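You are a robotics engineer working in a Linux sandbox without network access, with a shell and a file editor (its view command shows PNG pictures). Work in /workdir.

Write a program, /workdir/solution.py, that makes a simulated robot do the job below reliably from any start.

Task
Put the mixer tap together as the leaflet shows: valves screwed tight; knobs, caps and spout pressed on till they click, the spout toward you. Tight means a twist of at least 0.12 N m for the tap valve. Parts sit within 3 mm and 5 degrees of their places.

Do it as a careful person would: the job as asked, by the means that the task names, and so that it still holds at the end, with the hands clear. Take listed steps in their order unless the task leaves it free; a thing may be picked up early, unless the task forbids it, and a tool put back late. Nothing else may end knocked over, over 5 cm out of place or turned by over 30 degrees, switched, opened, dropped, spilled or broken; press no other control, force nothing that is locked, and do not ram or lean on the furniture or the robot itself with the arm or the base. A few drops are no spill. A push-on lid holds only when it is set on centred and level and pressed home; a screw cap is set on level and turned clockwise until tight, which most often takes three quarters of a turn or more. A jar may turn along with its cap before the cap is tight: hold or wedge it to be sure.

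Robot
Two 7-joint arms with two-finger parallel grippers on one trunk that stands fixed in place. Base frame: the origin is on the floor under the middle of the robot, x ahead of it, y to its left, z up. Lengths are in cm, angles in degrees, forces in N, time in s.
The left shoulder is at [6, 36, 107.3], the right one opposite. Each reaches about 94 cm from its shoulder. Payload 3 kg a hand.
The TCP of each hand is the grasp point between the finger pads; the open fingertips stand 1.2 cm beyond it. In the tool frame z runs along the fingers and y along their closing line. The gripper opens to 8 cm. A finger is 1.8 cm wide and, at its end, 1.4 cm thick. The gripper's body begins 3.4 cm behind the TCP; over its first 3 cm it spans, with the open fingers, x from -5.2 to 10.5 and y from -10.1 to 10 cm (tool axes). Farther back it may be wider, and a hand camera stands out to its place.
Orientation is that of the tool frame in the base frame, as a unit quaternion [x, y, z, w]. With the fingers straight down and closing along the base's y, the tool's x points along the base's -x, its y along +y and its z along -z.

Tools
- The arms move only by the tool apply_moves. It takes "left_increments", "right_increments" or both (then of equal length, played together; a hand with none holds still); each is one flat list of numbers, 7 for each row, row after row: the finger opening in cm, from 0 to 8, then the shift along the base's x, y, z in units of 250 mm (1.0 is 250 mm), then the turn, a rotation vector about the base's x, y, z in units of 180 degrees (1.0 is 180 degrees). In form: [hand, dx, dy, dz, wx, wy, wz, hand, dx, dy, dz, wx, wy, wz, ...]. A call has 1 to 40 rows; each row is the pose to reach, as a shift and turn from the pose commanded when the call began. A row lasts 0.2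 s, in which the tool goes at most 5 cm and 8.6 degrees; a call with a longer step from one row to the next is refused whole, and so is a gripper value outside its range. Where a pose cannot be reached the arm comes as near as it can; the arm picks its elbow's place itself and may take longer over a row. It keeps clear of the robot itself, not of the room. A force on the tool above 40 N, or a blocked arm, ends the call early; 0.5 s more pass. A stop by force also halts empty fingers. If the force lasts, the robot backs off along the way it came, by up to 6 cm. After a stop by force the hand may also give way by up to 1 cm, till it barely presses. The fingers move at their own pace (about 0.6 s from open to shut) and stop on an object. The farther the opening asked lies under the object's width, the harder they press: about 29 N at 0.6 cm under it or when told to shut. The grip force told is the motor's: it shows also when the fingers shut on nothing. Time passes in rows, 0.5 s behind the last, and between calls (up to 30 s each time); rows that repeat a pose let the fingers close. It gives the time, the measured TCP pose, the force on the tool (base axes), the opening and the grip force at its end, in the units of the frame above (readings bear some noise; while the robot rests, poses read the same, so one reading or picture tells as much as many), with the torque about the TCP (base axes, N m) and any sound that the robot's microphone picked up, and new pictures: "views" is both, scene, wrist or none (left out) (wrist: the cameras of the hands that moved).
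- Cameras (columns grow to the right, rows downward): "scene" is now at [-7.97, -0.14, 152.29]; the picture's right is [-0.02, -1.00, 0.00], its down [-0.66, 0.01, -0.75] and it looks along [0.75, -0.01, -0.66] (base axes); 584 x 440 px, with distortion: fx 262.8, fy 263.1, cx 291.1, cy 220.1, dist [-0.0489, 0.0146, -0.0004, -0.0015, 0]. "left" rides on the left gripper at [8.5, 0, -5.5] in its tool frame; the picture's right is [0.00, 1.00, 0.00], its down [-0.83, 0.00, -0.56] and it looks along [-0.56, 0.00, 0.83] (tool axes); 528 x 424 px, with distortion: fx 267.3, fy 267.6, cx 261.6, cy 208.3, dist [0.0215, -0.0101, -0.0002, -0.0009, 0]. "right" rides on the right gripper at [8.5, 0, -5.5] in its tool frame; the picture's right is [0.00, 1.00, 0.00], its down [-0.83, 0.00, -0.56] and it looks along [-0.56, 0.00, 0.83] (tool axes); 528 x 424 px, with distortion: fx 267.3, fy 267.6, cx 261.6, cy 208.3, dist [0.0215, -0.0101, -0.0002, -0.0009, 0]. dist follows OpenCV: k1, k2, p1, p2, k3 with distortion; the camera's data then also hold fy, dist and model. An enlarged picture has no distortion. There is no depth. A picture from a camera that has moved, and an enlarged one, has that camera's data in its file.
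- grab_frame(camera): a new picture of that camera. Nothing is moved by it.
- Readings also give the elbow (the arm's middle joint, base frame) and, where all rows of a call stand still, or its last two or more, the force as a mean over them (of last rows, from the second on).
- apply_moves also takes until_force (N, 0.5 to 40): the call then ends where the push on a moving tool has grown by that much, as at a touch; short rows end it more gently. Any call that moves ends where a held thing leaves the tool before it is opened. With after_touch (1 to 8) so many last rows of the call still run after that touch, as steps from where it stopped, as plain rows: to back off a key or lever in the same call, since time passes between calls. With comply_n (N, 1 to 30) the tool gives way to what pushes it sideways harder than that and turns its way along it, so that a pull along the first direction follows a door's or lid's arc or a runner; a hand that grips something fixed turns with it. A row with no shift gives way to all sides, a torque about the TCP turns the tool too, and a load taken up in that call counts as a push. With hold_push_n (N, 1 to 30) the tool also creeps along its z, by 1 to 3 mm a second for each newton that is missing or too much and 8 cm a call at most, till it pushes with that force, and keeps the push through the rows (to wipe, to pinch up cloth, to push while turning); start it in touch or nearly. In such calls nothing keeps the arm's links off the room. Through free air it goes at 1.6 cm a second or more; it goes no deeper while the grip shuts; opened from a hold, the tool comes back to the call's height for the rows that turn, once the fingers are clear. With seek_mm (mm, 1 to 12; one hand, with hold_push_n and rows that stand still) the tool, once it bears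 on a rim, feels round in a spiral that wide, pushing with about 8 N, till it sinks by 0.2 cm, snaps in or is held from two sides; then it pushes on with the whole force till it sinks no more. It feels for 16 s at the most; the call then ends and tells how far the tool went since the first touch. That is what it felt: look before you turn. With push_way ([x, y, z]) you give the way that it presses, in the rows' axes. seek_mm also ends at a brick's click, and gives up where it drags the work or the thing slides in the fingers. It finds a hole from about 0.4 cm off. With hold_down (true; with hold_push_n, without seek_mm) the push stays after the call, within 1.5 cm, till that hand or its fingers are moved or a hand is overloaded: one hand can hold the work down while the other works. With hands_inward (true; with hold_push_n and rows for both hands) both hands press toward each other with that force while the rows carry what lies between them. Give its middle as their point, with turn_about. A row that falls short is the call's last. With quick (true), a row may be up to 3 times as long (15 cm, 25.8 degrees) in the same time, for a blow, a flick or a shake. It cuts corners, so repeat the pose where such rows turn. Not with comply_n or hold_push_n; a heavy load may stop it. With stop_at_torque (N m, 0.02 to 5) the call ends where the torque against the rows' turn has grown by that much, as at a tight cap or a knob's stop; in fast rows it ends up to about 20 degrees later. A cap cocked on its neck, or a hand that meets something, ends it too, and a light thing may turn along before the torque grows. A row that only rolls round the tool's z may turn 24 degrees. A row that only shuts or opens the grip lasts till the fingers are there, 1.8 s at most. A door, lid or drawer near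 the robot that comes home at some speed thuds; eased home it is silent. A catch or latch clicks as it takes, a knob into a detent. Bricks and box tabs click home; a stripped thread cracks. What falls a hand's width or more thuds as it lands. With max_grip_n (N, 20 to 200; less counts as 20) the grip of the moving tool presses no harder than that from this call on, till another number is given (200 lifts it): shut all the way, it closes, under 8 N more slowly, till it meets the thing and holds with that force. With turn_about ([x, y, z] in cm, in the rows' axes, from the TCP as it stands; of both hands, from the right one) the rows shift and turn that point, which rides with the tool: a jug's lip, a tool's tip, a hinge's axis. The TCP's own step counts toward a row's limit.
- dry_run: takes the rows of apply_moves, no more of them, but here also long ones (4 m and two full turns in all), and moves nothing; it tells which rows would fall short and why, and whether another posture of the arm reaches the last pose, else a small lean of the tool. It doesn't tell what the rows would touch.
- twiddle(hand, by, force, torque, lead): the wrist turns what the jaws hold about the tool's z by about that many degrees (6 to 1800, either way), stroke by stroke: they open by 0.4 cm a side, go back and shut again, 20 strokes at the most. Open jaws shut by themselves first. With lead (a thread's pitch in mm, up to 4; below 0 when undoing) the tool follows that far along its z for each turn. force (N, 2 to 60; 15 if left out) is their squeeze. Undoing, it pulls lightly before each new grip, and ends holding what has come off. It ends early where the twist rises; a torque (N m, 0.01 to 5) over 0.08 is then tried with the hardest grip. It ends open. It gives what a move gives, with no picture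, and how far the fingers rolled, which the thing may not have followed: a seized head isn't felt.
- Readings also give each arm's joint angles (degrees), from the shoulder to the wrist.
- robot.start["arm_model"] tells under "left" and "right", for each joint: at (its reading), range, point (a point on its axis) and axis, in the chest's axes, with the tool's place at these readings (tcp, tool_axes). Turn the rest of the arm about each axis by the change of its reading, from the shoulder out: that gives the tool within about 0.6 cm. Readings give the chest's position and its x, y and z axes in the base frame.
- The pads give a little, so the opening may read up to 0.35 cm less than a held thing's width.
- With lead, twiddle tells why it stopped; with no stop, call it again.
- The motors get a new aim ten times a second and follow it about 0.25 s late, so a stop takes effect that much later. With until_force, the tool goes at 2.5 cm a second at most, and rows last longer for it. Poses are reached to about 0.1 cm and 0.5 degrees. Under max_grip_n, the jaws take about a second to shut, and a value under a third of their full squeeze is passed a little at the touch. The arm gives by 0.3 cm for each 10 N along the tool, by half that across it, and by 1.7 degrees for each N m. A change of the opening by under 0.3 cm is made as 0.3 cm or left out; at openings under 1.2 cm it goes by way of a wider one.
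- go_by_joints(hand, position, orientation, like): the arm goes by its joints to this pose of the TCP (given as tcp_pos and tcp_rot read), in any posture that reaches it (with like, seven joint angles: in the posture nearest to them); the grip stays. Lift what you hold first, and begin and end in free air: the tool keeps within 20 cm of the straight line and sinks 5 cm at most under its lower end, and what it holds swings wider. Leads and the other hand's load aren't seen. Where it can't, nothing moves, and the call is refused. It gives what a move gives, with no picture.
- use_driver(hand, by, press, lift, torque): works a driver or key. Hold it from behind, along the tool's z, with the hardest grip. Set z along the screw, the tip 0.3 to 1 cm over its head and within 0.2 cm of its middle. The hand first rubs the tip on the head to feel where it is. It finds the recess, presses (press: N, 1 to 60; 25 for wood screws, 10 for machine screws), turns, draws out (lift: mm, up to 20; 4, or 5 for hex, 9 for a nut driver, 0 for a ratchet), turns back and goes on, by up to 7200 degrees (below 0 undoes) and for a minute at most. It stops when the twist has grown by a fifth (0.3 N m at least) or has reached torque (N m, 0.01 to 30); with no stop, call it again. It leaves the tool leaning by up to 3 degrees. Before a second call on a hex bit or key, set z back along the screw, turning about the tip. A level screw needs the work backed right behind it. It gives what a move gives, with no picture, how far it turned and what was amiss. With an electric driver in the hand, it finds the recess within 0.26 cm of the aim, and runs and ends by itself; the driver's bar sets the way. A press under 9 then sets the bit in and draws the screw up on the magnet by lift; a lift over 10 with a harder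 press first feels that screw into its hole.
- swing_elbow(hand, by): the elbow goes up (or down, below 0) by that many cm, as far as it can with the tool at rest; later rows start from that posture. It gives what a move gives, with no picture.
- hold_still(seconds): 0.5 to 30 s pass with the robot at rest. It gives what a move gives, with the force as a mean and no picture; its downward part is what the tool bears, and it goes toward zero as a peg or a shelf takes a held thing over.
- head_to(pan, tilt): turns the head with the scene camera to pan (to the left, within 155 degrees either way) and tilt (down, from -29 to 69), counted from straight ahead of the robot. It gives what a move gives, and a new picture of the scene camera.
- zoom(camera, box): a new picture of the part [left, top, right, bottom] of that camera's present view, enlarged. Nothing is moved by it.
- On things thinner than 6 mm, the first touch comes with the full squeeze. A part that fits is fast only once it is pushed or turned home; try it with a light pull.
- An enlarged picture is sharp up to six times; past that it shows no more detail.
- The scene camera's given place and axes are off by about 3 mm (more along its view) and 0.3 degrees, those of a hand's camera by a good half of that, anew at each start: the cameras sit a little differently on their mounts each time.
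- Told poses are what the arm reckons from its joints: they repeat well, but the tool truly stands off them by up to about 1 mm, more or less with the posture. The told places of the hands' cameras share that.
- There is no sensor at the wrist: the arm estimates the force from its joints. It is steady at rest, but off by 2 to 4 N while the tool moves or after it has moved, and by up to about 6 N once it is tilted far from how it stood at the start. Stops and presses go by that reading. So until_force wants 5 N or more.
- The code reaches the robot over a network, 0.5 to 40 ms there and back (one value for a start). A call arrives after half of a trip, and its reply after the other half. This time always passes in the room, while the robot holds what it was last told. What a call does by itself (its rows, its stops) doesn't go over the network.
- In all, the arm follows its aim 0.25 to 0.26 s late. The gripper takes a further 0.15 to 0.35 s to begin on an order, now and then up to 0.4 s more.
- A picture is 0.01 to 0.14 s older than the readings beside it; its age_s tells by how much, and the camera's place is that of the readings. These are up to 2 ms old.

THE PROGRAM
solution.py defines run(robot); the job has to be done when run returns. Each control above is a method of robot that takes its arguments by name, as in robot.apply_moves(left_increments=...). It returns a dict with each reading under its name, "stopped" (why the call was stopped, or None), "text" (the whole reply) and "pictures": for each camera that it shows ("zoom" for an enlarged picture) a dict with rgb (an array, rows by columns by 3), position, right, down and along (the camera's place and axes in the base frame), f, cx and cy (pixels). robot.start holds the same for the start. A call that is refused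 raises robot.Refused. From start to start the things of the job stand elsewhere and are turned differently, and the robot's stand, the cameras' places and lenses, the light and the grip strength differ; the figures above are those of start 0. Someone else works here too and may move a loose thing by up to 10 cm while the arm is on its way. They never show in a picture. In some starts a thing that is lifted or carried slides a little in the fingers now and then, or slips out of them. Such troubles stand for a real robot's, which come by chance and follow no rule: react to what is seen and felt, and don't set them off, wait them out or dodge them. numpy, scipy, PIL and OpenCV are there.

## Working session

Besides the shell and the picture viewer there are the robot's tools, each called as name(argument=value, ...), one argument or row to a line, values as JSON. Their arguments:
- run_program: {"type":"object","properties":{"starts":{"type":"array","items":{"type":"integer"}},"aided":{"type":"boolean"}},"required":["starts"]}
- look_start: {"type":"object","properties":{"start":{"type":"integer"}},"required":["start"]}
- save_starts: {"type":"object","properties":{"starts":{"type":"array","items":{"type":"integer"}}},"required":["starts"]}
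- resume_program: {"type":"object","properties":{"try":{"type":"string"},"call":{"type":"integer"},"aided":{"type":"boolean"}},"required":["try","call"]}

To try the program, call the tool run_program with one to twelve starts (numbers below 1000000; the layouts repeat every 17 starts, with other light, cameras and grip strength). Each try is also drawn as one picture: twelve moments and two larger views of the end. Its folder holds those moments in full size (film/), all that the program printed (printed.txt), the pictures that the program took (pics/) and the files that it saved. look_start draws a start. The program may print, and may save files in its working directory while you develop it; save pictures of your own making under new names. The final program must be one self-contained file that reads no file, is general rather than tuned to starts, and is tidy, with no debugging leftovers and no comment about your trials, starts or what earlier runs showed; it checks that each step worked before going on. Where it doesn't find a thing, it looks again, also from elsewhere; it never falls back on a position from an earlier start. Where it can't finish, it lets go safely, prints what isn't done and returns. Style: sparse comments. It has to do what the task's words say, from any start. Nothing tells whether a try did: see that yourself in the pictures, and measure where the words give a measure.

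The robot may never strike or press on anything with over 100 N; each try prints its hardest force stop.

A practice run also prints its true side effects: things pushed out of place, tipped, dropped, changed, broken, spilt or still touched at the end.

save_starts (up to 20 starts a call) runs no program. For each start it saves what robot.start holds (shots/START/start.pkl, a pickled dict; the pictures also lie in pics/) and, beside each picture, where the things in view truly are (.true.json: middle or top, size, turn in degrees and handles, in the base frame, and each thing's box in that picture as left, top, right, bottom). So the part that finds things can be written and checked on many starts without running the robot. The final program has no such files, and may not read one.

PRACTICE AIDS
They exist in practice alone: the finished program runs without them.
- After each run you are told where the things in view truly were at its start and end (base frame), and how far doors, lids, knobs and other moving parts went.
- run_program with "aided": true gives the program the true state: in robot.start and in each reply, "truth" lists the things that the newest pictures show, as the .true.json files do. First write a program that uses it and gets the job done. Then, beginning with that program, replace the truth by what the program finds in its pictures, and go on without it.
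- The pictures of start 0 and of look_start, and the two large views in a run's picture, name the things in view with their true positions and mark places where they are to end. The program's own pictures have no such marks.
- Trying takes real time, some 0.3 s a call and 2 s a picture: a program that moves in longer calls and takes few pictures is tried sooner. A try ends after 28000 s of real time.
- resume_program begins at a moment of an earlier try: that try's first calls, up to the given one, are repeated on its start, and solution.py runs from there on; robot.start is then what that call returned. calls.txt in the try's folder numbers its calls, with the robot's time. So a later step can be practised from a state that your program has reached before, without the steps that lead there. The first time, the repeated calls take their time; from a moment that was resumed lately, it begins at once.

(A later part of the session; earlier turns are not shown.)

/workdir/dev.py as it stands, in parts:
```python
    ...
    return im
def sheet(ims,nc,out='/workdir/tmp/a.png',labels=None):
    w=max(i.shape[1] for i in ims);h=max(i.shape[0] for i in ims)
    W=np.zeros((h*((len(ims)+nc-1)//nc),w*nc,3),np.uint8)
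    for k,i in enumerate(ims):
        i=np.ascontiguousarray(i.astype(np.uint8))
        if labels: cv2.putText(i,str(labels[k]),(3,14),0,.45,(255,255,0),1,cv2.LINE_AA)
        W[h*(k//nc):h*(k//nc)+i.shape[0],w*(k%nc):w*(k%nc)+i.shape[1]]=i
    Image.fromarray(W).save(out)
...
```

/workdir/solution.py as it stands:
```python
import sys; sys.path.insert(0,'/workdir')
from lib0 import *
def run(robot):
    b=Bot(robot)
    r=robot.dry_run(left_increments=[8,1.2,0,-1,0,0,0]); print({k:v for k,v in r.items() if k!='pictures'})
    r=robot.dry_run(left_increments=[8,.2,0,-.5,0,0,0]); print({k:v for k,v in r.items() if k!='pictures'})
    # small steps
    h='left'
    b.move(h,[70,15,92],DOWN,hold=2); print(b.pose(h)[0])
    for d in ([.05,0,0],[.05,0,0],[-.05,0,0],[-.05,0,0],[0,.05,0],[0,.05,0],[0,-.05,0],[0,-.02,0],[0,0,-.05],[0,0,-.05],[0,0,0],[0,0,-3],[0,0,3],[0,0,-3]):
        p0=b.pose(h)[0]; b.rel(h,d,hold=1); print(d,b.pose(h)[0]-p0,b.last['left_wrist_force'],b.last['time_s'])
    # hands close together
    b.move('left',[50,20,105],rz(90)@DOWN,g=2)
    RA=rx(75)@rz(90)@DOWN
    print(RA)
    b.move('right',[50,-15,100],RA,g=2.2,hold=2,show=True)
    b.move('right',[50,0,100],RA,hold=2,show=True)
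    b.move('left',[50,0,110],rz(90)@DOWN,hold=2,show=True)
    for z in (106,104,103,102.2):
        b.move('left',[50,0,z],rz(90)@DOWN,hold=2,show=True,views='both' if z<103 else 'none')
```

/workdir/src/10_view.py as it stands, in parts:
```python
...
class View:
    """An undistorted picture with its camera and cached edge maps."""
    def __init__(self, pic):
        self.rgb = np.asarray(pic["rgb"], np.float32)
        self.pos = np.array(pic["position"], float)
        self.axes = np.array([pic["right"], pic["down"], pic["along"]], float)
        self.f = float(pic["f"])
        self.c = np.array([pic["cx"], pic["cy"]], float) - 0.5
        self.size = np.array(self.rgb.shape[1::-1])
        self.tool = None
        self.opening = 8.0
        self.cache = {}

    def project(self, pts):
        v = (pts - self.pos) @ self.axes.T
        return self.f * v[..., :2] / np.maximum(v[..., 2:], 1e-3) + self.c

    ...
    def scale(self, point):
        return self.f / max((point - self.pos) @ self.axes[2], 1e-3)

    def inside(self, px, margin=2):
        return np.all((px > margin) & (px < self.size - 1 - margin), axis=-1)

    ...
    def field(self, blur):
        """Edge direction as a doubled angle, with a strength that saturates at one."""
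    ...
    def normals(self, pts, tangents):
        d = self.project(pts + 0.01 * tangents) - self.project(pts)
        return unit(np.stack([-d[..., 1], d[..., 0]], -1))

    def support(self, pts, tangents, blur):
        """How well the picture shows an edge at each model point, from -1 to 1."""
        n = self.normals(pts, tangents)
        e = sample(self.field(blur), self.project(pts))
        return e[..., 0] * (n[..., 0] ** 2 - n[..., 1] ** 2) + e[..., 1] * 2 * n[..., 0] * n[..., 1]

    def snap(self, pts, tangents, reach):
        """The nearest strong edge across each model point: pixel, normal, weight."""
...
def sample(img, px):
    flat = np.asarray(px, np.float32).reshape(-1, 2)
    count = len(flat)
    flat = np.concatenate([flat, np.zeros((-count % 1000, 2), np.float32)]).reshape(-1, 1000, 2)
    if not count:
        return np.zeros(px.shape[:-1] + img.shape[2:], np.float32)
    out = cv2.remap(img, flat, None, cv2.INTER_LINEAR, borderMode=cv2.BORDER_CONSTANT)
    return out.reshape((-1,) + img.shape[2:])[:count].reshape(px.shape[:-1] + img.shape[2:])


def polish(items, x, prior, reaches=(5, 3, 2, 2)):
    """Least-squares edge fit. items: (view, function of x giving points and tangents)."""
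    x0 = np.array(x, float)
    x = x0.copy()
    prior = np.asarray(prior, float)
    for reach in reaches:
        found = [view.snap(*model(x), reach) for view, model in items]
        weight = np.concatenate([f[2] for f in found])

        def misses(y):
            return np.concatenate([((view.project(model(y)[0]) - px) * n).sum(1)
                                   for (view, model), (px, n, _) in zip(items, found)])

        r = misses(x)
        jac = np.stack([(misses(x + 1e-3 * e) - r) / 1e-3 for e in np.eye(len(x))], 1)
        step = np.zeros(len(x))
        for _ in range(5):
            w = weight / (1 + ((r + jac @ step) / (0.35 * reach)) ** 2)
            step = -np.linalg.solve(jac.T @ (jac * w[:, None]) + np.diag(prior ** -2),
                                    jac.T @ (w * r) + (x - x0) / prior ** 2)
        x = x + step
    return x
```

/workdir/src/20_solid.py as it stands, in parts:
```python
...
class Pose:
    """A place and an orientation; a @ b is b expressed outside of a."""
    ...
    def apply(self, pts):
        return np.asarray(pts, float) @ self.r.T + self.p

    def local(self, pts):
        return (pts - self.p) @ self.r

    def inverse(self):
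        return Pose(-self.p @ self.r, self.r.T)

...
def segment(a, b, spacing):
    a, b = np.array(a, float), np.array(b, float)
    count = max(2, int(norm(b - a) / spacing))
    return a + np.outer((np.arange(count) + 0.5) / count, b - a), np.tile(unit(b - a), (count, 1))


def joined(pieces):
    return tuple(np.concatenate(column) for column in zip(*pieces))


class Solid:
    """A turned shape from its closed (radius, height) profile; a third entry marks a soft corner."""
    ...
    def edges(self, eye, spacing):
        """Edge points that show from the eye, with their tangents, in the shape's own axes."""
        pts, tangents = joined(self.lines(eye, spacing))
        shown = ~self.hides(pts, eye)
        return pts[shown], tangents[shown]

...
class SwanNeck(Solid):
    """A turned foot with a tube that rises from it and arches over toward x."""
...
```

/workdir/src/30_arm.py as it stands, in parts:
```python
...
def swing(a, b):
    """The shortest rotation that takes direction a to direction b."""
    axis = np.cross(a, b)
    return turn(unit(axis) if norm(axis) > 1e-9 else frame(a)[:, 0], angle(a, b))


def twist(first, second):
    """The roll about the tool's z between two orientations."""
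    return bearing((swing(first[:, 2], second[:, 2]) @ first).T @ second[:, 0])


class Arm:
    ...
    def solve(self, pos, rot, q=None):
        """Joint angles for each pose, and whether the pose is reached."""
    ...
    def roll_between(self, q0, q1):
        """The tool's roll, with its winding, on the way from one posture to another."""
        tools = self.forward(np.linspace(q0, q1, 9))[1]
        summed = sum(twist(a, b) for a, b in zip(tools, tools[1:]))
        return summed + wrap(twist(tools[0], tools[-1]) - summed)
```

```bash
cd /workdir && cat > src/25_parts.py <<'E'
# ---------------------------------------------------------------- the kit
# Heights count from a part's foot, and on the tap from the table.

BOARD, BODY, SIDE, CENTRE, LIP = 3.05, 5.55, 7.35, 9.75, 0.3
SPREAD, DOTS = 7.6, 3.7
RACK, RIDGE, SOCKET = 1.2, 2.2, 3.3


def post(radius, height):
    return Solid((0, -height), (radius, -height, 0), (radius, -0.09), (radius - 0.09, 0), (1.1, 0),
                 (1.1, LIP), (1.045, LIP), (0.96, 0.14), (0.96, -1.3, 0), (0, -1.3))


class Kind:
    """A sort of part: its shape and colour, the width gripped, and the fingertips' height on it."""

    def __init__(self, name, colour, width, tips, shape):
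        self.name, self.colour, self.width, self.tips, self.shape = name, colour, width, tips, shape
        self.skin = shape.skin()


SIDE_POST, CENTRE_POST = post(1.6, SIDE - BODY), post(1.5, CENTRE - BODY)
O_RING = Solid((1.15, 0.1), (1.24, 0), (1.41, 0), (1.51, 0.1), (1.51, 0.3), (1.41, 0.4), (1.24, 0.4), (1.15, 0.3))
BUTTON = Solid((0, 0), (0.98, 0, 0), (0.98, 0.6, 0), (1.3, 0.6), (1.3, 1.2), (1.135, 1.5), (0, 1.5))

INSERT = Kind("flow insert", "green", 1.76, 0.8, Solid(
    (0, 0), (0.79, 0), (0.88, 0.09), (0.88, 1.51), (0.79, 1.6), (0, 1.6)))
COLLAR = Kind("spout collar", "chrome", 4.6, 0.2, Solid(
    (1.56, 0, 0), (2.3, 0), (2.3, 0.7), (2.0, 1.3), (1.56, 1.3)))
JUMPER = Kind("washer jumper", "brass", 0.58, 1.6, Solid(
    (0, 0), (0.845, 0), (0.845, 0.66), (0.29, 0.66, 0), (0.29, 2.82), (0.21, 2.9), (0, 2.9)))
SEAL = Kind("valve seal", "black", 3.0, 0.0, O_RING)
RING = Kind("spout ring", "white", 3.0, 0.0, O_RING)
VALVE = Kind("tap valve", "brass", 0.8, 3.1, Nut(
    2.2, 1.07, 2.3, (0, 0), (0.81, 0), (0.91, 0.1, 0), (0.91, 0.8), (1.5, 0.8), (1.5, 1.07), (0.7, 1.07, 0),
    (0.7, 2.3), (0.7, 2.86, 0), (0.63, 2.93), (0.4, 2.93, 0), (0.4, 4.4), (0.32, 4.48), (0, 4.48)))
SHROUD = Kind("valve shroud", "chrome", 4.05, 2.0, Solid(
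    (1.9, 0, 0), (2.1, 0), (1.985, 3.85), (1.795, 4.2), (0.765, 4.2), (0.765, 4.1, 0), (1.8, 4.0, 0)))
KNOB = Kind("tap knob", "chrome", 4.3, 0.9, Solid(
    (0, 0), (2.15, 0, 0), (2.15, 2.6, 0), (2.0, 3.1), (1.135, 3.1), (1.03, 3.0), (1.03, 2.4, 0), (0, 2.4)))
RED_CAP = Kind("red index cap", "red", 2.6, 0.7, BUTTON)
BLUE_CAP = Kind("blue index cap", "blue", 2.6, 0.7, BUTTON)
SPOUT = Kind("swan-neck spout", "chrome", 1.8, 12.5, SwanNeck(
    0.89, 10.0, 4.5, 7.7, (0, 0), (0.9, 0, 0), (0.9, 2.1, 0), (1.5, 2.1), (1.5, 3.28), (0.95, 3.75), (0, 3.75)))
KIT = [INSERT, COLLAR, JUMPER, JUMPER, SEAL, SEAL, RING, VALVE, VALVE,
       SHROUD, SHROUD, KNOB, KNOB, RED_CAP, BLUE_CAP, SPOUT]
E
cat > src/22_fit.py <<'E'
def outline(view, shape, pose, spacing):
    """The shape's edge points that the view can show, in the shape's axes."""
    pts, tangents = shape.edges(pose.local(view.pos), spacing)
    world = pose.apply(pts)
    shown = view.inside(view.project(world)) & ~view.blocked(world)
    return pts[shown], tangents[shown]


def grid(*spans, step):
    return np.array(list(itertools.product(*[np.arange(-s, s + 1e-6, step) if s else [0.0] for s in spans])))


def search(views, shape, poses, shifts, blur, spacing=0.25):
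    """The best of the given poses and shifts, with its share of supported edge."""
    best = -1.0, poses[0]
    for pose in poses:
        total, count = np.zeros(len(shifts)), 0
        for view in views:
            pts, tangents = outline(view, shape, pose, spacing)
            if len(pts):
                total += view.support(pose.apply(pts), tangents @ pose.r.T, blur * view.scale(pose.p), shifts).sum(1)
                count += len(pts)
        k = np.argmax(total)
        if count > 8 and total[k] / count > best[0]:
            best = total[k] / count, pose + shifts[k]
    return best


def refine(views, shape, pose, slack, basis=np.eye(3), reaches=(6, 4, 3, 2)):
    """The fitted pose and its support. slack: play in shift and turn along the basis' axes."""
    def moved(x):
        return Pose(pose.p + basis @ x[:3], from_rotvec(basis @ x[3:]) @ pose.r)

    def model(pts, tangents):
        return lambda x: (moved(x).apply(pts), tangents @ moved(x).r.T)

    x = np.zeros(6)
    for reach in reaches:
        shown = [(view, outline(view, shape, moved(x), 0.1)) for view in views]
        items = [(view, model(*edges)) for view, edges in shown if len(edges[0]) > 8]
        if not items:
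            return 0.0, pose
        x = polish(items, x, slack, reach)
    return float(np.concatenate([view.support(*m(x), 1.5)[0] for view, m in items]).mean()), moved(x)
E
python - <<'E'
s=open('/workdir/src/10_view.py').read()
s=s.replace('''        self.tool = None
        self.opening = 8.0
        self.cache = {}
''','''        self.screens = []
        self.cache = {}

    def blocked(self, pts):
        """Which points lie behind one of the screens: (pose, shape) of things in the way."""
        hidden = np.zeros(len(pts), bool)
        for pose, shape in self.screens:
            hidden |= shape.hides(pose.local(pts), pose.local(self.pos))
        return hidden
''')
s=s.replace('''    def support(self, pts, tangents, blur):
        """How well the picture shows an edge at each model point, from -1 to 1."""
        n = self.normals(pts, tangents)
        e = sample(self.field(blur), self.project(pts))
''','''    def support(self, pts, tangents, blur, shifts=np.zeros((1, 3))):
        """How well the picture shows an edge at each model point, from -1 to 1, for each shift."""
        n = self.normals(pts, tangents)
        e = sample(self.field(max(1, round(2 * blur) / 2)), self.project(pts + shifts[:, None]))
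''')
i=s.index('def polish')
s=s[:i]+'''def polish(items, x, slack, reach):
    """One robust least-squares step toward the edges. items: (view, x -> points and tangents)."""
    found = [view.snap(*model(x), reach) for view, model in items]
    weight = np.concatenate([f[2] for f in found])
    stiffness = np.maximum(np.asarray(slack, float), 1e-4) ** -2

    def misses(y):
        return np.concatenate([((view.project(model(y)[0]) - px) * n).sum(1)
                               for (view, model), (px, n, _) in zip(items, found)])

    r = misses(x)
    jac = np.stack([(misses(x + 1e-3 * e) - r) / 1e-3 for e in np.eye(len(x))], 1)
    step = np.zeros(len(x))
    for _ in range(5):
        w = 0.1 * weight / (1 + ((r + jac @ step) / (0.35 * reach)) ** 2)
        step = -np.linalg.solve(jac.T @ (jac * w[:, None]) + np.diag(stiffness), jac.T @ (w * r) + x * stiffness)
    return x + step
'''
s=s.replace('''    flat = np.concatenate([flat, np.zeros((-count % 1000, 2), np.float32)]).reshape(-1, 1000, 2)
    if not count:
        return np.zeros(px.shape[:-1] + img.shape[2:], np.float32)
''','''    flat = np.concatenate([flat, np.zeros((1000 - count % 1000, 2), np.float32)]).reshape(-1, 1000, 2)
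''')
open('/workdir/src/10_view.py','w').write(s)
E
cat > src/35_room.py <<'E'
# ---------------------------------------------------------------- clearance

class Gripper:
    """The hand as boxes in the tool's axes, for a given opening."""
    FINGER = [((-0.9, 0, -0.6), (0.9, 1.42, 1.2)), ((-1, 0.6, -1.6), (1, 2.0, -0.6)),
              ((-1.1, 0.6, -3.4), (1.1, 2.7, -1.6))]
    PALM = [((-2.0, -10.2, -5), (2.0, 10.2, -3.4)), ((-2.7, -10.4, -10), (2.7, 10.4, -5)),
            ((-5.2, -1.9, -8), (-2.7, 1.9, -3.9)), ((6.9, -1.4, -7.7), (10.5, 1.4, -4.0)),
            ((2.7, -0.8, -10), (7.5, 0.8, -7))]
    WRIST = [((-4.6, -4.6, -26), (4.6, 4.6, -10)), ((-7.5, -7.5, -16), (7.5, 7.5, -11))]

    def __init__(self, opening):
        right = np.array(self.FINGER) + opening / 2 * Y
        self.fingers = np.vstack([right, np.sort(right * [1, -1, 1], axis=1)])

    def hides(self, pts, eye):
        boxes = np.vstack([self.fingers, self.PALM[:2]]) + [[-0.03], [0.03]]
        ray = (eye - pts)[:, None, None] + 1e-9
        crossings = np.sort((boxes - pts[:, None, None]) / ray, axis=2)
        enter, leave = crossings[:, :, 0].max(2), crossings[:, :, 1].min(2)
        return ((enter < leave) & (leave > 0) & (enter < 1)).any(1)


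def box_skin(boxes, spacing):
    out = []
    for low, high in np.asarray(boxes, float):
        counts = np.ceil((high - low) / spacing).astype(int)
        cells = np.array(list(itertools.product(*[range(c + 1) for c in counts]))) / counts
        out.append(low + (high - low) * cells[((cells == 0) | (cells == 1)).any(1)])
    return np.vstack(out)


PALM_SKIN = np.vstack([box_skin(Gripper.PALM, 0.9), box_skin(Gripper.WRIST, 2.2)])


def hand_skin(opening):
    return np.vstack([box_skin(Gripper(opening).fingers, 0.7), PALM_SKIN])


class Relief:
    """A height map of all that stands on the table, which tells how much room a shape has."""
    CELL, ORIGIN, SIZE = 0.25, np.array([5.0, -85.0]), (680, 520)
    GAPS = (0.25, 0.5, 0.75, 1.0, 1.5, 2.0, 3.0)

    def __init__(self, table):
        self.table = table
        self.heights = np.zeros(self.SIZE, np.float32)
        self.layers = None

    def cells(self, pts):
        index = np.round((pts[..., :2] - self.ORIGIN) / self.CELL).astype(int)
        return np.clip(index[..., 1], 0, self.SIZE[0] - 1), np.clip(index[..., 0], 0, self.SIZE[1] - 1)

    def add(self, pts):
        np.maximum.at(self.heights, self.cells(pts), pts[:, 2])

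    def add_slab(self, pose, back, front, half, top):
        x, y = np.meshgrid(np.arange(back, front + 0.1, 0.15), np.arange(-half, half + 0.1, 0.15))
        self.add(pose.apply(np.stack([x.ravel(), y.ravel(), top + 0 * x.ravel()], 1)))

    def add_disc(self, centre, radius):
        pts = grid(radius, radius, 0, step=0.15)
        self.add(centre + pts[np.linalg.norm(pts, axis=1) <= radius])

    def room(self, pos, rot, skin):
        """For each pose the gap between the skin and the relief, up to 3; below 0 if they meet."""
        if self.layers is None:
            self.layers = [cv2.morphologyEx(self.heights, cv2.MORPH_CLOSE, np.ones((3, 3), np.uint8))]
            for before, gap in zip((0,) + self.GAPS, self.GAPS):
                size = 2 * round((gap - before) / self.CELL) + 1
                disc = cv2.getStructuringElement(cv2.MORPH_ELLIPSE, (size, size))
                self.layers.append(cv2.dilate(self.layers[-1], disc) + 0.85 * (gap - before))
        pts = pos[:, None] + skin @ rot.transpose(0, 2, 1)
        cells, z = self.cells(pts), pts[..., 2]
        depth = (self.layers[0][cells] - z).max(1)
        room = np.where(depth > 0, -0.1 - 0.3 * depth, 0)
        for gap, layer in zip(self.GAPS, self.layers[1:]):
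            room = np.where((z > layer[cells]).all(1), gap, room)
        behind = skin[:, 2] < -3.3
        return np.minimum(room, z[:, behind].min(1, initial=999) - self.table)
E
cat > src/40_hand.py <<'E'
# ---------------------------------------------------------------- hands

DOWN = np.diag([-1.0, 1.0, -1.0])
CAMERA = Pose([8.5, 0, -5.5], unit(np.array([[0, 1, 0], [-0.827, 0, -0.562], [-0.562, 0, 0.827]])).T)


class Trouble(Exception):
    """A step didn't work out."""


def pad_edges(opening):
    """The edges of the finger pads that the hand's camera sees."""
    pieces = []
    for side in (-1, 1):
        for a, b in (((0.87, 0.93, -0.5), (0.87, 0.93, 0.6)), ((0.87, 1.405, -0.5), (0.87, 1.405, 0.6)),
                     ((-0.87, 0.1, -0.59), (-0.87, 0.7, -0.59)), ((0.87, 0.1, -0.583), (0.87, 0.8, -0.583)),
                     ((0.75, 0.1, 1.02), (0.75, 1.1, 1.02))):
            pieces.append(segment(*((np.array([a, b]) + opening / 2 * Y) * [1, side, 1]), 0.07))
    return joined(pieces)


def zoom_box(pic, camera, point, half):
    """The part of a camera's plain picture that spans half cm around the point."""
    rows, cols = pic["rgb"].shape[:2]
    v = camera.local(point)
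    depth = max(v[2], 1.0)
    size = np.clip(pic["f"] * half / depth / rows, 1 / 12, 0.5) * np.array([cols, rows])
    middle = np.clip(pic["f"] * v[:2] / depth + [pic["cx"], pic["cy"]], size, [cols, rows] - size)
    return [float(c) for c in np.concatenate([middle - size, middle + size])]


class Hand:
    def __init__(self, robot, readings, name):
        self.robot, self.readings, self.name = robot, readings, name
        self.arm = Arm(robot.start, name)
        self.lens = robot.start["pictures"][name]
        self.mount = CAMERA
        self.grip = min(8.0, self.opening)
        self.load = None

    def reading(self, key):
        return np.array(self.readings[f"{self.name}_{key}"], float)

    @property
    def pose(self):
        return Pose(self.reading("tcp_pos"), Rotation.from_quat(self.reading("tcp_rot")).as_matrix())

    @property
    def opening(self):
        return float(self.reading("opening"))

    def call(self, control, **arguments):
        reply = getattr(self.robot, control)(**arguments)
        self.readings.update(reply)
        return reply

    def play(self, poses, **options):
        """Runs through the poses, one to a row."""
        while True:
            start, rows = self.pose, []
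            for pose in poses[:40]:
                w = rotvec(pose.r @ start.r.T)
                if norm(w) > 150:
                    break
                rows.append([self.grip, *((pose.p - start.p) / 25), *(w / 180)])
            poses = poses[len(rows):]
            reply = self.call("apply_moves", **{f"{self.name}_increments": [float(v) for r in rows for v in r]},
                              **options)
            if reply["stopped"] or not poses:
                return reply

    def line(self, goal, step=4.0, hold=1, **options):
        start = self.pose
        w = rotvec(goal.r @ start.r.T)
        count = int(max(1, np.ceil(norm(goal.p - start.p) / step), np.ceil(norm(w) / 7)))
        shares = np.minimum(np.arange(1, count + hold + 1) / count, 1)
        return self.play([Pose(start.p + s * (goal.p - start.p), from_rotvec(s * w) @ start.r) for s in shares],
                         **options)

    def jaws(self, opening, **options):
        self.grip = float(np.clip(opening, 0, 8))
        return self.call("apply_moves", **{f"{self.name}_increments": [self.grip, 0, 0, 0, 0, 0, 0] * 3}, **options)

    def route(self, goal, posture, level):
        """Poses that rise to a level, sweep round the shoulder and come down on the goal."""
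        start, shoulder = self.pose, self.arm.shoulder
        roll = self.arm.roll_between(self.reading("joint angles"), posture)
        lean = rotvec(swing(start.axis, goal.axis))
        roll += wrap(twist(start.r, goal.r) - roll)
        ends = np.array([[bearing(p - shoulder), norm((p - shoulder)[:2])] for p in (start.p, goal.p)])
        length = np.hypot(np.radians(np.ptp(ends[:, 0])) * ends[:, 1].max(), np.ptp(ends[:, 1]))
        count = int(np.ceil(max(1, length / 4, np.hypot(roll, norm(lean)) / 7.5)))
        sweep = []
        for s in np.arange(count + 1) / count:
            way, radius = ends[0] + s * (ends[1] - ends[0])
            sweep.append(Pose([*(shoulder + radius * heading(way))[:2], level],
                              from_rotvec(s * lean) @ start.r @ turn(Z, s * roll)))
        rise, fall = ([end + (level - end.p[2]) * s * Z
                       for s in np.linspace(0, 1, int(np.ceil(abs(level - end.p[2]) / 3.5)), endpoint=False)]
                      for end in (start, goal))
        return rise[1:], sweep, fall[::-1]

    def skin(self):
        skin = hand_skin(max(self.opening, self.grip))
        return skin if self.load is None else np.vstack([skin, self.load.held.apply(self.load.kind.skin[::3])])

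    def travel(self, goal, relief):
        """Goes to the goal by the lowest way that clears the relief."""
        posture, reached = self.arm.solve(goal.p[None], goal.r[None])
        if not reached[0]:
            raise Trouble(f"out of the {self.name} arm's reach")
        skin, best = self.skin(), None
        for lift in (0, 2, 4, 7, 10, 14, 19, 25):
            rise, sweep, fall = self.route(goal, posture[0], max(goal.p[2], self.pose.p[2]) + lift)
            pos, rot = np.array([s.p for s in sweep]), np.array([s.r for s in sweep])
            halfway = (pos[1:] + pos[:-1]) / 2
            room = relief.room(np.vstack([pos[1:-1], halfway]), np.vstack([rot[1:-1], rot[1:]]), skin).min()
            if best is None or room > best[0]:
                best = room, rise + sweep + fall + [goal, goal]
            if room >= (1.5 if len(sweep) > 2 else 0.5):
                break
        if best[0] <= 0:
            raise Trouble(f"no free way for the {self.name} hand")
        reply = self.play(best[1])
        if reply["stopped"] or norm(self.pose.p - goal.p) > 1 or norm(rotvec(self.pose.r @ goal.r.T)) > 3:
            raise Trouble(f"the {self.name} hand didn't get there ({reply['stopped']})")

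    def look(self, point, half):
        tool = self.pose
        camera = tool @ self.mount
        reply = self.robot.zoom(camera=self.name, box=zoom_box(self.lens, camera, point, half))
        view = View(reply["pictures"]["zoom"])
        view.pos, view.axes = camera.p, camera.r.T
        view.screens = [(tool, Gripper(self.opening))]
        return view

    def calibrate(self):
        """Finds how the camera sits on its mount from the pads, which it sees at two openings."""
        shots = []
        for opening, sides in ((7.0, (-1, 1)), (2.0, (0,))):
            self.jaws(opening)
            self.jaws(opening)
            for side in sides:
                view = self.look(self.pose.apply([0.1, side * (opening / 2 + 0.6), 0.15]), 1.5 if side else 2.2)
                view.pos, view.axes = CAMERA.p, CAMERA.r.T
                pts, tangents = pad_edges(self.opening)
                shown = view.inside(view.project(pts))
                shots.append((view, pts[shown], tangents[shown]))
        shifts = grid(0.6, 0.6, 0.6, step=0.04)
        votes = sum(view.support(pts[::3], tangents[::3], 5, shifts).sum(1) for view, pts, tangents in shots)
        x = np.concatenate([shifts[np.argmax(votes)], np.zeros(3)])
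        items = [(view, lambda y, p=pts, t=tangents: (Pose(y[:3], from_rotvec(y[3:])).apply(p), t))
                 for view, pts, tangents in shots]
        for reach in (12, 8, 5, 3, 3, 2):
            x = polish(items, x, [1, 1, 1, 0.2, 0.01, 0.2], reach)
        self.mount = Pose(x[:3], from_rotvec(x[3:])).inverse() @ CAMERA
        note("mount", self.name, x, pics=[(v, m(x)[0]) for v, m in items])
E
cat > src/05_dev.py <<'E'
import time as _time
np.set_printoptions(precision=3, suppress=True, linewidth=200)
_N = [0]
def note(*a, pics=()):
    _N[0] += 1
    print(_N[0], *[round(float(x), 3) if isinstance(x, (float, np.floating)) else x for x in a])
    ims = []
    for v, *sets in pics:
        im = np.ascontiguousarray(v.rgb.clip(0, 255).astype(np.uint8))
        for pts, col in zip(sets, ((0, 255, 255), (255, 0, 255), (0, 255, 0))):
            for u in v.project(pts):
                if abs(u).max() < 5000: cv2.circle(im, (int(u[0] * 8), int(u[1] * 8)), 4, col, -1, cv2.LINE_AA, 3)
        ims.append(cv2.copyMakeBorder(im[:425], 0, max(0, 425 - im.shape[0]), 0, 0, 0))
    if ims:
        cv2.imwrite(f"n{_N[0]:03d}_{str(a[0]).replace(' ', '_')}.jpg", np.hstack(ims)[..., ::-1], [1, 88])
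def drawn(views, shape, pose):
    return [(v, pose.apply(outline(v, shape, pose, 0.12)[0])) for v in views]
E
cat > src/00_head.py <<'E'
"""Assembles the mixer tap as its leaflet shows. Lengths in cm, angles in degrees."""
import itertools

import cv2
import numpy as np
from scipy.spatial.transform import Rotation

X, Y, Z = np.eye(3)


def unit(v):
    return v / np.maximum(np.linalg.norm(v, axis=-1, keepdims=True), 1e-12)


def norm(v):
    return float(np.linalg.norm(v))


def turn(axis, degrees):
    return cv2.Rodrigues(np.asarray(axis, float) * np.radians(degrees))[0]


def heading(degrees):
    return np.array([np.cos(np.radians(degrees)), np.sin(np.radians(degrees)), 0.0])


def bearing(v):
    return float(np.degrees(np.arctan2(v[1], v[0])))


def wrap(degrees):
    return (degrees + 180) % 360 - 180


def angle(a, b):
    return float(np.degrees(np.arccos(np.clip(unit(a) @ unit(b), -1, 1))))


def rotvec(matrix):
    return Rotation.from_matrix(matrix).as_rotvec(degrees=True)


def from_rotvec(degrees):
    return turn(degrees, 1)
E
cat > build.sh <<'E'
#!/bin/bash
# build.sh [extra files]: solution.py = src + extra
cd /workdir; for f in src/*.py "$@"; do cat $f; echo; echo; done > solution.py; python -c "import ast;ast.parse(open('/workdir/solution.py').read())"
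E
chmod +x build.sh
cat > x1.py <<'E'
class Load:
    def __init__(s,kind,held): s.kind,s.held=kind,held
def brief(r):
    return r['stopped'], [l for l in r['text'].split('\n') if not any(l.startswith(k) for k in ('left_','right_','chest','head','time_s','truth'))]
def run(robot):
    rd=dict(robot.start); L=Hand(robot,rd,'left'); R=Hand(robot,rd,'right'); T=74
    rel=Relief(T); C=np.array([64.3,20.4,T]); tap=Pose(C,turn(Z,-45))
    rel.add_slab(tap,-3,3,10,13)
    truth=robot.start['truth']
    for t in truth:
        if 'neck' in t['name']: rel.add_disc(np.array([*t['centre'][:2],91]),6)
        else: rel.add_disc(np.array([*t['centre'][:2],78]),2)
    R.travel(Pose([40,-50,110],turn(Z,-30)@DOWN),rel)
    h=L; h.calibrate()
    def find(kind):
        t=[t for t in truth if t['name']==kind.name][0]; truth.remove(t); return Pose([*t['centre'][:2],t['foot_top_z'][0]])
    Rp=turn(Z,-45)@DOWN
    posts={}
    for name,y,hh,S in (('c',0,CENTRE,CENTRE_POST),('l',SPREAD,SIDE,SIDE_POST),('r',-SPREAD,SIDE,SIDE_POST)):
        P=tap@Pose([0,y,hh]); vs=[]
        for z in (92,89):
            h.travel(Pose([*P.p[:2],z],Rp),rel); vs.append(h.look(P.p,2.6))
        s,P=search(vs,S,[P],grid(.6,.6,.3,step=.05),.04); s,P=refine(vs,S,P,[1,1,1,0,0,0]); note('post',name,s,P.p,pics=drawn(vs,S,P)); posts[name]=P
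        for v in vs: note('  single',refine([v],S,P,[1,1,1,0,0,0])[1].p-P.p)
    for kind,pn,foot,Rg in ((INSERT,'c',-.4,DOWN),(COLLAR,'c',-3.9,turn(Z,45)@DOWN),(JUMPER,'l',-1.1,DOWN),(SEAL,'l',0.05,turn(Z,-50)@DOWN),(RING,'c',0.05,turn(Z,-50)@DOWN)):
        P=find(kind); h.grip=kind.width+1.4
        up=kind.tips+1.2
        h.travel(Pose(P.p+(up+6)*Z,Rg),rel)
        v=h.look(P.p+kind.shape.top/2*Z,kind.shape.radius+1.5)
        s,P=search([v],kind.shape,[P],grid(.6,.6,0,step=.04),.04); s,P=refine([v],kind.shape,P,[1,1,.1,0,0,0]); note('part',kind.name,s,P.p,pics=drawn([v],kind.shape,P))
        r=h.line(Pose(P.p+up*Z,Rg),step=2,until_force=10); note('down',brief(r),h.pose.p)
        v=h.look(P.p+kind.shape.top/2*Z,kind.shape.radius+1); s,Q=refine([v],kind.shape,P,[1,1,1,0,0,0]); note('between',s,Q.p-P.p,pics=drawn([v],kind.shape,Q))
        if kind in (SEAL,RING):
            for g in (3.3,2.9,2.5):
                h.jaws(g); note('squeeze',g,h.opening,h.reading('grip_force'),pics=[(h.look(P.p,2.3),)])
        else: h.jaws(max(0,kind.width-.7)); note('grip',h.opening,h.reading('grip_force'))
        held=h.pose.inverse()@P; h.load=Load(kind,held)
        h.line(h.pose+5*Z)
        D=posts[pn]; goal=Pose(D.p+(up+3.5)*Z,Rp)
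        h.travel(goal,rel)
        Q=h.pose@held; v=h.look(Q.p+kind.shape.top/2*Z,kind.shape.radius+1)
        s,Q=refine([v],kind.shape,Q,[.3,.05,.3,1,5,0],h.pose.r,(12,8,6,4,3,2)); h2=h.pose.inverse()@Q
        S=CENTRE_POST if pn=='c' else SIDE_POST
        v2=h.look(D.p,2.6); v2.screens.append((Q,kind.shape)); s2,D2=refine([v2],S,D,[1,1,.03,0,0,0])
        note('held',s,held.p,h2.p,h2.axis,h.opening,'post',s2,D2.p-D.p,pics=drawn([v],kind.shape,Q)+drawn([v2],S,D2))
        fix=swing(Q.axis,Z); rot=fix@h.pose.r
        def at(z): return Pose(D2.p+z*Z-rot@h2.p,rot)
        h.line(at(2 if kind is SEAL else .8),step=2); note('near',h.pose.p-at(0).p,h.reading('wrist_force'))
        r=h.line(at(foot),step=.3,until_force=7); note('in',brief(r),h.pose.p-at(0).p,h.reading('wrist_force'),pics=[(h.look(D.p,3),)])
        r=h.jaws(kind.width+1); h.load=None; note('open',brief(r))
        h.line(h.pose+7*Z); note('after',pics=[(h.look(D.p,3.5),)])
E
./build.sh x1.py
```

```text
(no output)
```

run_program(
  starts=[1],
  aided=true,
)

```text
start 1: the program ran to its end; ended at 126 s after 105 calls; force stops 0; side effects: none; picture: runs/012_start1/film.png
truly, at the start (base frame, cm): valve seal middle [42.0, 0.1, 76.4], turned 130.0 degrees; valve seal middle [45.2, -3.8, 76.4], turned 130.0 degrees; spout ring middle [48.4, -7.6, 76.4], turned 130.0 degrees; spout collar middle [75.6, 37.1, 74.6], turned 81.0 degrees; flow insert middle [59.5, 28.4, 74.8], turned -46.0 degrees; washer jumper middle [48.4, 20.5, 75.4], turned 71.0 degrees; valve shroud middle [81.1, 21.7, 76.1], turned 27.0 degrees; washer jumper middle [45.9, 13.3, 75.4], turned 34.0 degrees; valve shroud middle [62.9, 4.8, 76.1], turned -102.0 degrees; tap valve middle [72.3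, 13.2, 75.1], turned 175.0 degrees; tap knob middle [84.4, 30.6, 75.5], turned -158.0 degrees; red index cap middle [81.2, 43.6, 74.8], turned 61.0 degrees; tap valve middle [57.8, 34.7, 75.1], turned 139.0 degrees; tap knob middle [76.2, 51.5, 75.5], turned -109.0 degrees; blue index cap middle [36.2, 7.2, 74.8], turned 101.0 degrees; swan-neck spout middle [54.4, -14.7, 83.1], turned 40.0 degrees
truly, at the end (base frame, cm): valve seal middle [42.3, -0.4, 76.4], turned 131.0 degrees; valve seal middle [45.5, -4.2, 76.4], turned 130.0 degrees; spout ring middle [48.7, -8.0, 76.4], turned 130.0 degrees; spout collar middle [64.4, 20.5, 80.2], turned -10.0 degrees; flow insert middle [64.4, 20.5, 80.6], turned -91.0 degrees; washer jumper middle [69.7, 25.8, 81.6], turned 26.0 degrees; valve shroud middle [81.1, 21.7, 76.1], turned 27.0 degrees; washer jumper middle [45.9, 13.3, 75.4], turned 34.0 degrees; valve shroud middle [62.9, 4.8, 76.1], turned -102.0 degrees; tap valve middle [72.3, 13.2, 75.1], turned 175.0 degrees; tap knob middle [84.4, 30.6, 75.5], turned -158.0 degrees; red index cap middle [81.2, 43.6, 74.8], turned 61.0 degrees; tap valve middle [57.8, 34.7, 75.1], turned 139.0 degrees; tap knob middle [76.2, 51.5, 75.5], turned -109.0 degrees; blue index cap middle [36.2, 7.2, 74.8], turned 101.0 degrees; swan-neck spout middle [54.8, -15.1, 83.1], turned 40.0 degrees
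[48.41  20.462 74.06 ]
30 down (None, ["left joints allow a turn about the tool's z of: [280.0, -150.0]"]) [48.41 20.48 76.92]
31 between 0.62 [-0.007 -0.004  0.022]
32 grip 0.48 28.9
33 held 0.492 [ 0.    -0.001  2.85 ] [ 0.026 -0.014  2.685] [ 0.071  0.004 -0.997] 0.48 post 0.582 [0.037 0.001 0.001]
34 near [-0.029  0.072  0.813] [ 1.5  0.5 -3.1]
35 in ("stopped in row 8 (left hand): the force on the tool changed by as much as was asked; the commanded pose now lies on the row's line, as far along as the tool got", ["left joints allow a turn about the tool's z of: [200.0, -180.0]", "stopped in row 8 (left hand): the force on the tool changed by as much as was asked; the commanded pose now lies on the row's line, as far along as the tool got"]) [-0.059 -0.008 -0.957] [-0.3  0.6 -0.3]
36 open (None, ["left joints allow a turn about the tool's z of: [200.0, -180.0]"])
37 after
38 part valve seal 0.564 [41.991 -0.027 76.26 ]
39 down (None, ["left joints allow a turn about the tool's z of: [250.0, -170.0]"]) [42.04  0.06 77.45]
40 between 0.529 [-0.011  0.05   0.013]
41 squeeze 3.3 3.29 0.1
42 squeeze 2.9 2.9 0.6
43 squeeze 2.5 2.45 0.2
44 held 0.087 [-0.038 -0.093  1.2  ] [ 0.045 -0.095  1.027] [ 0.051 -0.002 -0.999] 2.42 post 0.504 [ 0.011  0.012 -0.004]
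45 near [ 0.016 -0.089  2.001] [-2.1  0.  -0.3]
46 in (None, ["left joints allow a turn about the tool's z of: [200.0, -180.0]"]) [0.096 0.031 0.491] [-0.9  0.3  4.6]
47 open (None, ["left joints allow a turn about the tool's z of: [200.0, -180.0]"])
48 after
49 part spout ring 0.499 [48.419 -7.654 76.256]
50 down ("stopped in row 1 (left hand): the force on the tool changed by as much as was asked; the commanded pose now lies on the row's line, as far along as the tool got", ["left joints allow a turn about the tool's z of: [240.0, -160.0]", "stopped in row 1 (left hand): the force on the tool changed by as much as was asked; the commanded pose now lies on the row's line, as far along as the tool got"]) [48.36 -7.59 82.82]
51 between 0.14 [ 0.086 -0.112 -0.147]
52 squeeze 3.3 3.31 0.0
53 squeeze 2.9 2.93 0.0
54 squeeze 2.5 2.52 0.0
55 held 0.025 [-0.078 -0.064  6.674] [-0.002 -0.057  6.575] [ 0.017  0.005 -1.   ] 2.52 post 0.563 [-0.    -0.02   0.025]
56 near [ 0.083 -0.001  0.754] [0.6 1.  0.7]
57 in (None, ["left joints allow a turn about the tool's z of: [210.0, -180.0]"]) [-0.007 -0.011  0.054] [ 1.7 -0.4 -0.6]
58 open (None, ["left joints allow a turn about the tool's z of: [210.0, -180.0]"])
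59 after
```

```bash
cd /workdir && head -29 runs/012_start1/printed.txt | cut -c1-200; cat > sh.py <<'E'
import sys,glob,cv2,numpy as np
# sh.py run n n n ... : sheet of noted pictures
run=sorted(glob.glob(f'/workdir/runs/{sys.argv[1]}*'))[0]; ims=[]
sc=float([a[2:] for a in sys.argv if a.startswith('s=')][0]) if any(a.startswith('s=') for a in sys.argv) else .7
for a in sys.argv[2:]:
    if a.startswith('s='): continue
    fs=sorted(glob.glob(f'{run}/n{int(a):03d}_*.jpg')) if a.isdigit() else [f for k in range(int(a.split('-')[0]),int(a.split('-')[1])+1) for f in glob.glob(f'{run}/n{k:03d}_*.jpg')] if a[0].isdigit() else sorted(glob.glob(f'{run}/n*{a}*.jpg'))
    for f in fs:
        im=cv2.imread(f); n=max(1,round(im.shape[1]/540)); w=im.shape[1]//n
        for k in range(n):
            t=cv2.resize(im[:,k*w:(k+1)*w],(int(528*sc),int(425*sc)),interpolation=cv2.INTER_AREA); cv2.putText(t,f.split('/')[-1][1:-4],(3,13),0,.45,(0,255,255),1,cv2.LINE_AA); ims.append(t)
nc=min(len(ims),max(1,int(1600/(528*sc))))
while len(ims)%nc: ims.append(0*ims[0])
cv2.imwrite('/workdir/tmp/a.png',np.vstack([np.hstack(ims[i:i+nc]) for i in range(0,len(ims),nc)]))
E
python sh.py 012 1 11-51 s=.55
```

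```text
1 mount left [ 0.003  0.062 -0.068  0.069 -0.    -0.04 ]
2 post c 0.542 [64.405 20.423 83.807]
3   single [-0.002 -0.013 -0.007]
4   single [-0.004  0.022  0.013]
5 post l 0.543 [69.765 25.797 81.42 ]
6   single [ 0.006 -0.008 -0.036]
7   single [ 0.008 -0.006 -0.006]
8 post r 0.53 [59.038 15.02  81.398]
9   single [-0.006  0.005  0.027]
10   single [-0.018  0.018  0.014]
11 part flow insert 0.756 [59.585 28.388 74.006]
12 down (None, ["left joints allow a turn about the tool's z of: [260.0, -150.0]"]) [59.65 28.39 76.13]
13 between 0.758 [-0.001  0.024  0.036]
14 grip 1.68 20.5
15 held 0.717 [0.092 0.01  2.113] [0.072 0.013 2.043] [-0.004 -0.01  -1.   ] 1.68 post 0.613 [0.004 0.005 0.01 ]
16 near [-0.02  -0.018  0.81 ] [-0.4  0.  -0.3]
17 in (None, ["left joints allow a turn about the tool's z of: [210.0, -180.0]"]) [ 0.01  -0.028 -0.4  ] [-0.1  0.9 -1.7]
18 open (None, ["left joints allow a turn about the tool's z of: [210.0, -180.0]"])
19 after
20 part spout collar 0.625 [75.675 37.108 74.038]
21 down (None, ["left joints allow a turn about the tool's z of: [280.0, -100.0]"]) [75.66 37.13 75.46]
22 between 0.641 [-0.038  0.008 -0.01 ]
23 grip 4.49 18.0
24 held 0.578 [ 0.008 -0.029  1.412] [0.022 0.    1.421] [ 0.006 -0.001 -1.   ] 4.49 post 0.572 [0.004 0.005 0.013]
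25 near [-0.012 -0.036  0.749] [2.4 0.1 0. ]
26 in (None, ["left joints allow a turn about the tool's z of: [210.0, -180.0]"]) [ 0.068  0.014 -3.851] [ 0.2  0.5 -1.8]
27 open (None, ["left joints allow a turn about the tool's z of: [210.0, -180.0]"])
28 after
29 part washer jumper 0.611 [48.41  20.462 74.06 ]
```

View /workdir/tmp/a.png

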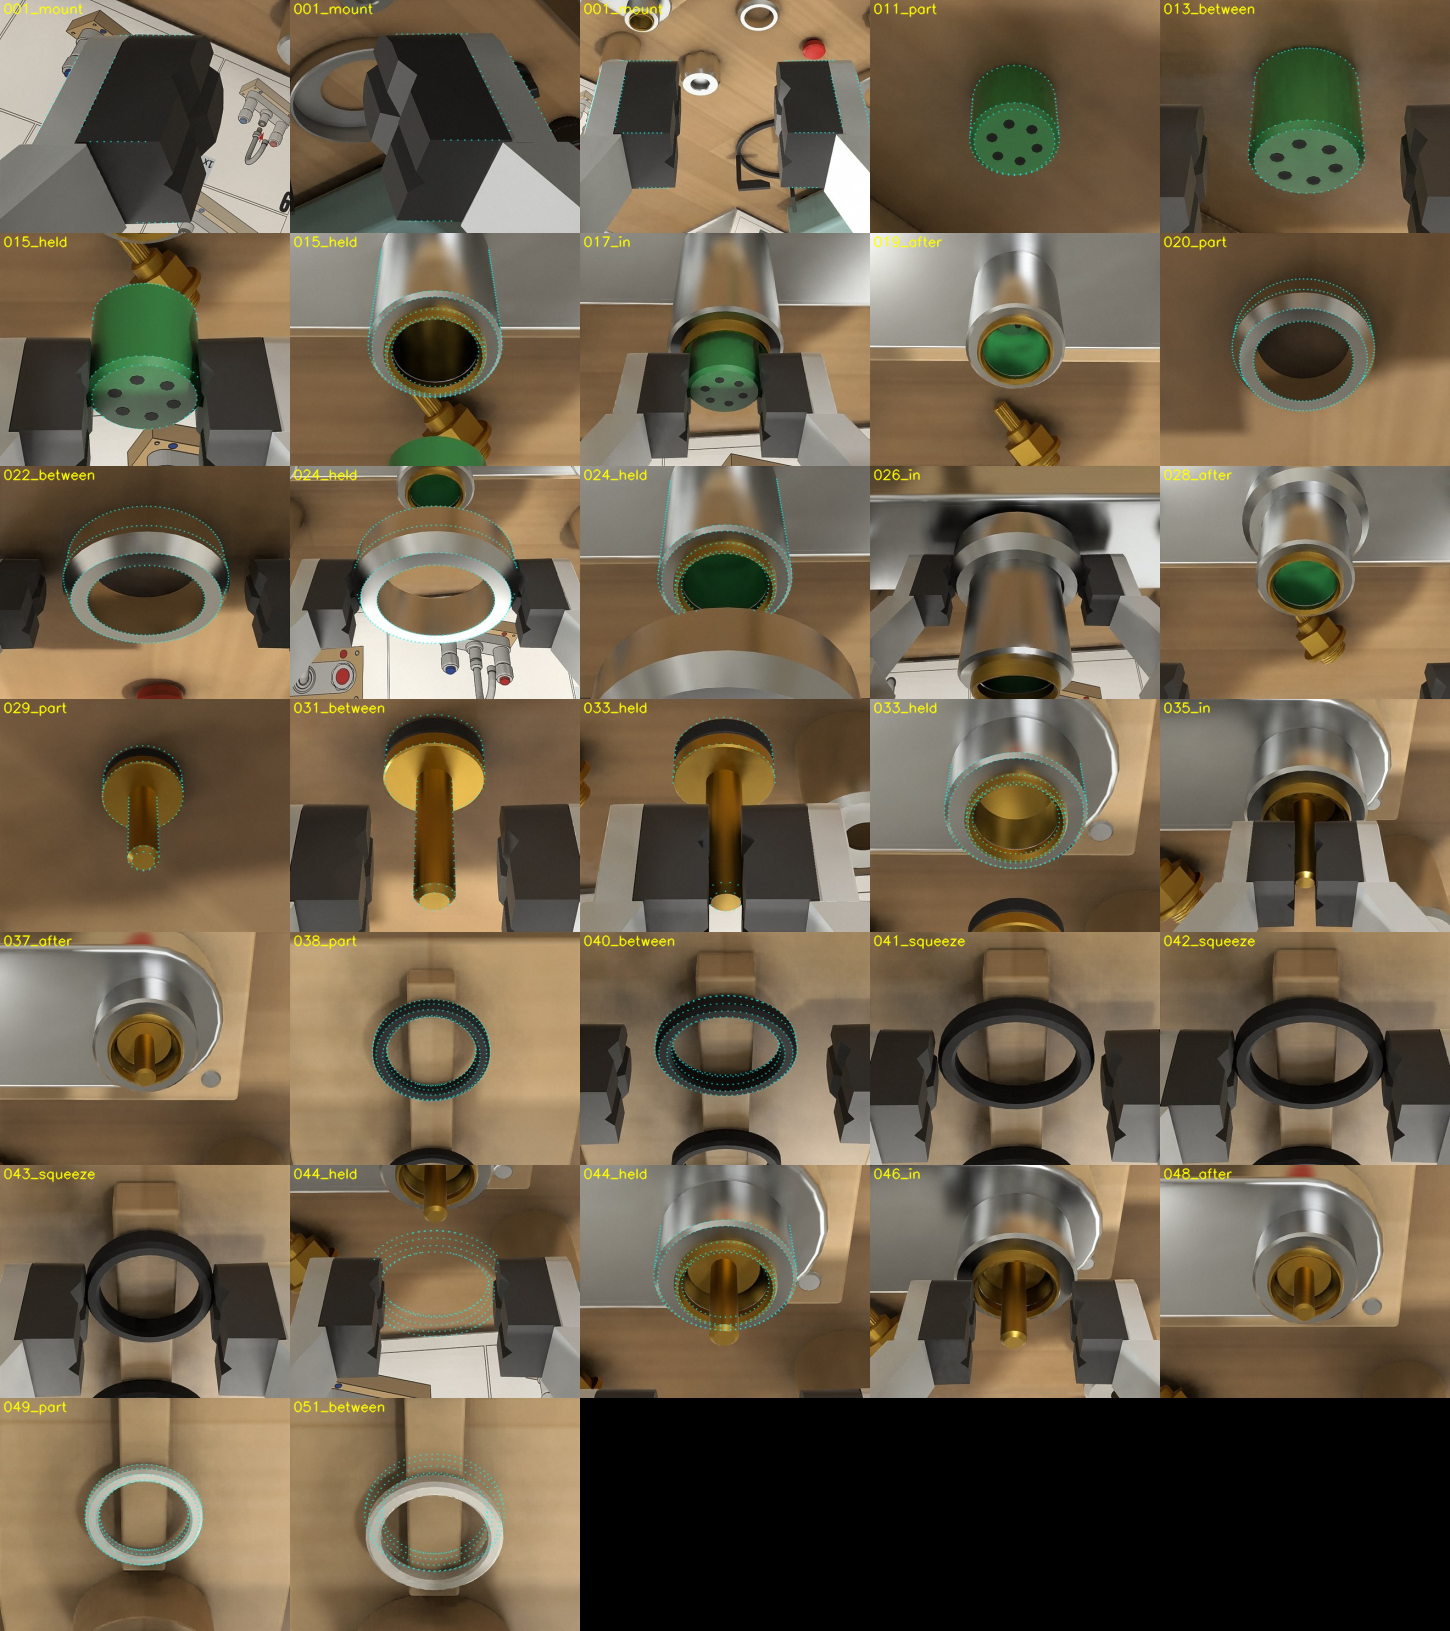

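```bash
cd /workdir
cat > x2.py <<'E'
class Load:
    def __init__(s,kind,held): s.kind,s.held=kind,held
def run(robot):
    rd=dict(robot.start); L=Hand(robot,rd,'left'); R=Hand(robot,rd,'right'); T=74
    rel=Relief(T); C=np.array([64.3,20.4,T]); tap=Pose(C,turn(Z,-45))
    rel.add_slab(tap,-3,3,10,13)
    truth=robot.start['truth']
    for t in truth:
        if 'neck' in t['name']: rel.add_disc(np.array([*t['centre'][:2],91]),6)
    R.travel(Pose([40,-50,110],turn(Z,-30)@DOWN),rel)
    h=L; h.calibrate(); kind=SEAL
    t=[t for t in truth if t['name']==kind.name][0]; P=Pose([*t['centre'][:2],t['foot_top_z'][0]]); Rg=turn(Z,-50)@DOWN
    h.grip=4.2; h.travel(Pose(P.p+5*Z,Rg),rel)
    for depth,g in ((.5,2.85),(.5,2.7),(.5,2.4),(.2,2.8),(.2,2.5),(0.05,2.7),(.5,1.8)):
        v=h.look(P.p,3)
        s,P=search([v],kind.shape,[P],grid(.8,.8,0,step=.04),.04); s,P=refine([v],kind.shape,P,[1,1,.1,0,0,0]); note('part',s,P.p)
        if s<.3: note('lost',pics=[(h.look(P.p,8),)]); return
        h.line(Pose(P.p+(1.2-depth)*Z,Rg),step=2)
        h.jaws(g); h.jaws(g); v1=h.look(P.p,2.3); held=h.pose.inverse()@P; o=h.opening,h.reading('grip_force')
        h.line(h.pose+1.5*Z); h.line(h.pose+3*Y,hold=0); h.line(h.pose+-3*Y); v2=h.look((h.pose@held).p,2.3)
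        tr=[t for t in h.robot.zoom(camera='left',box=[0,0,528,424])['truth'] if t['name']==kind.name]
        note('try',depth,g,o,h.opening,h.reading('grip_force'),tr[:2],pics=[(v1,),(v2,)])
        h.line(Pose(P.p+(1.25-depth)*Z,Rg),step=1); h.jaws(4.2); h.line(h.pose+4*Z)
E
./build.sh x2.py
```

```text
(no output)
```

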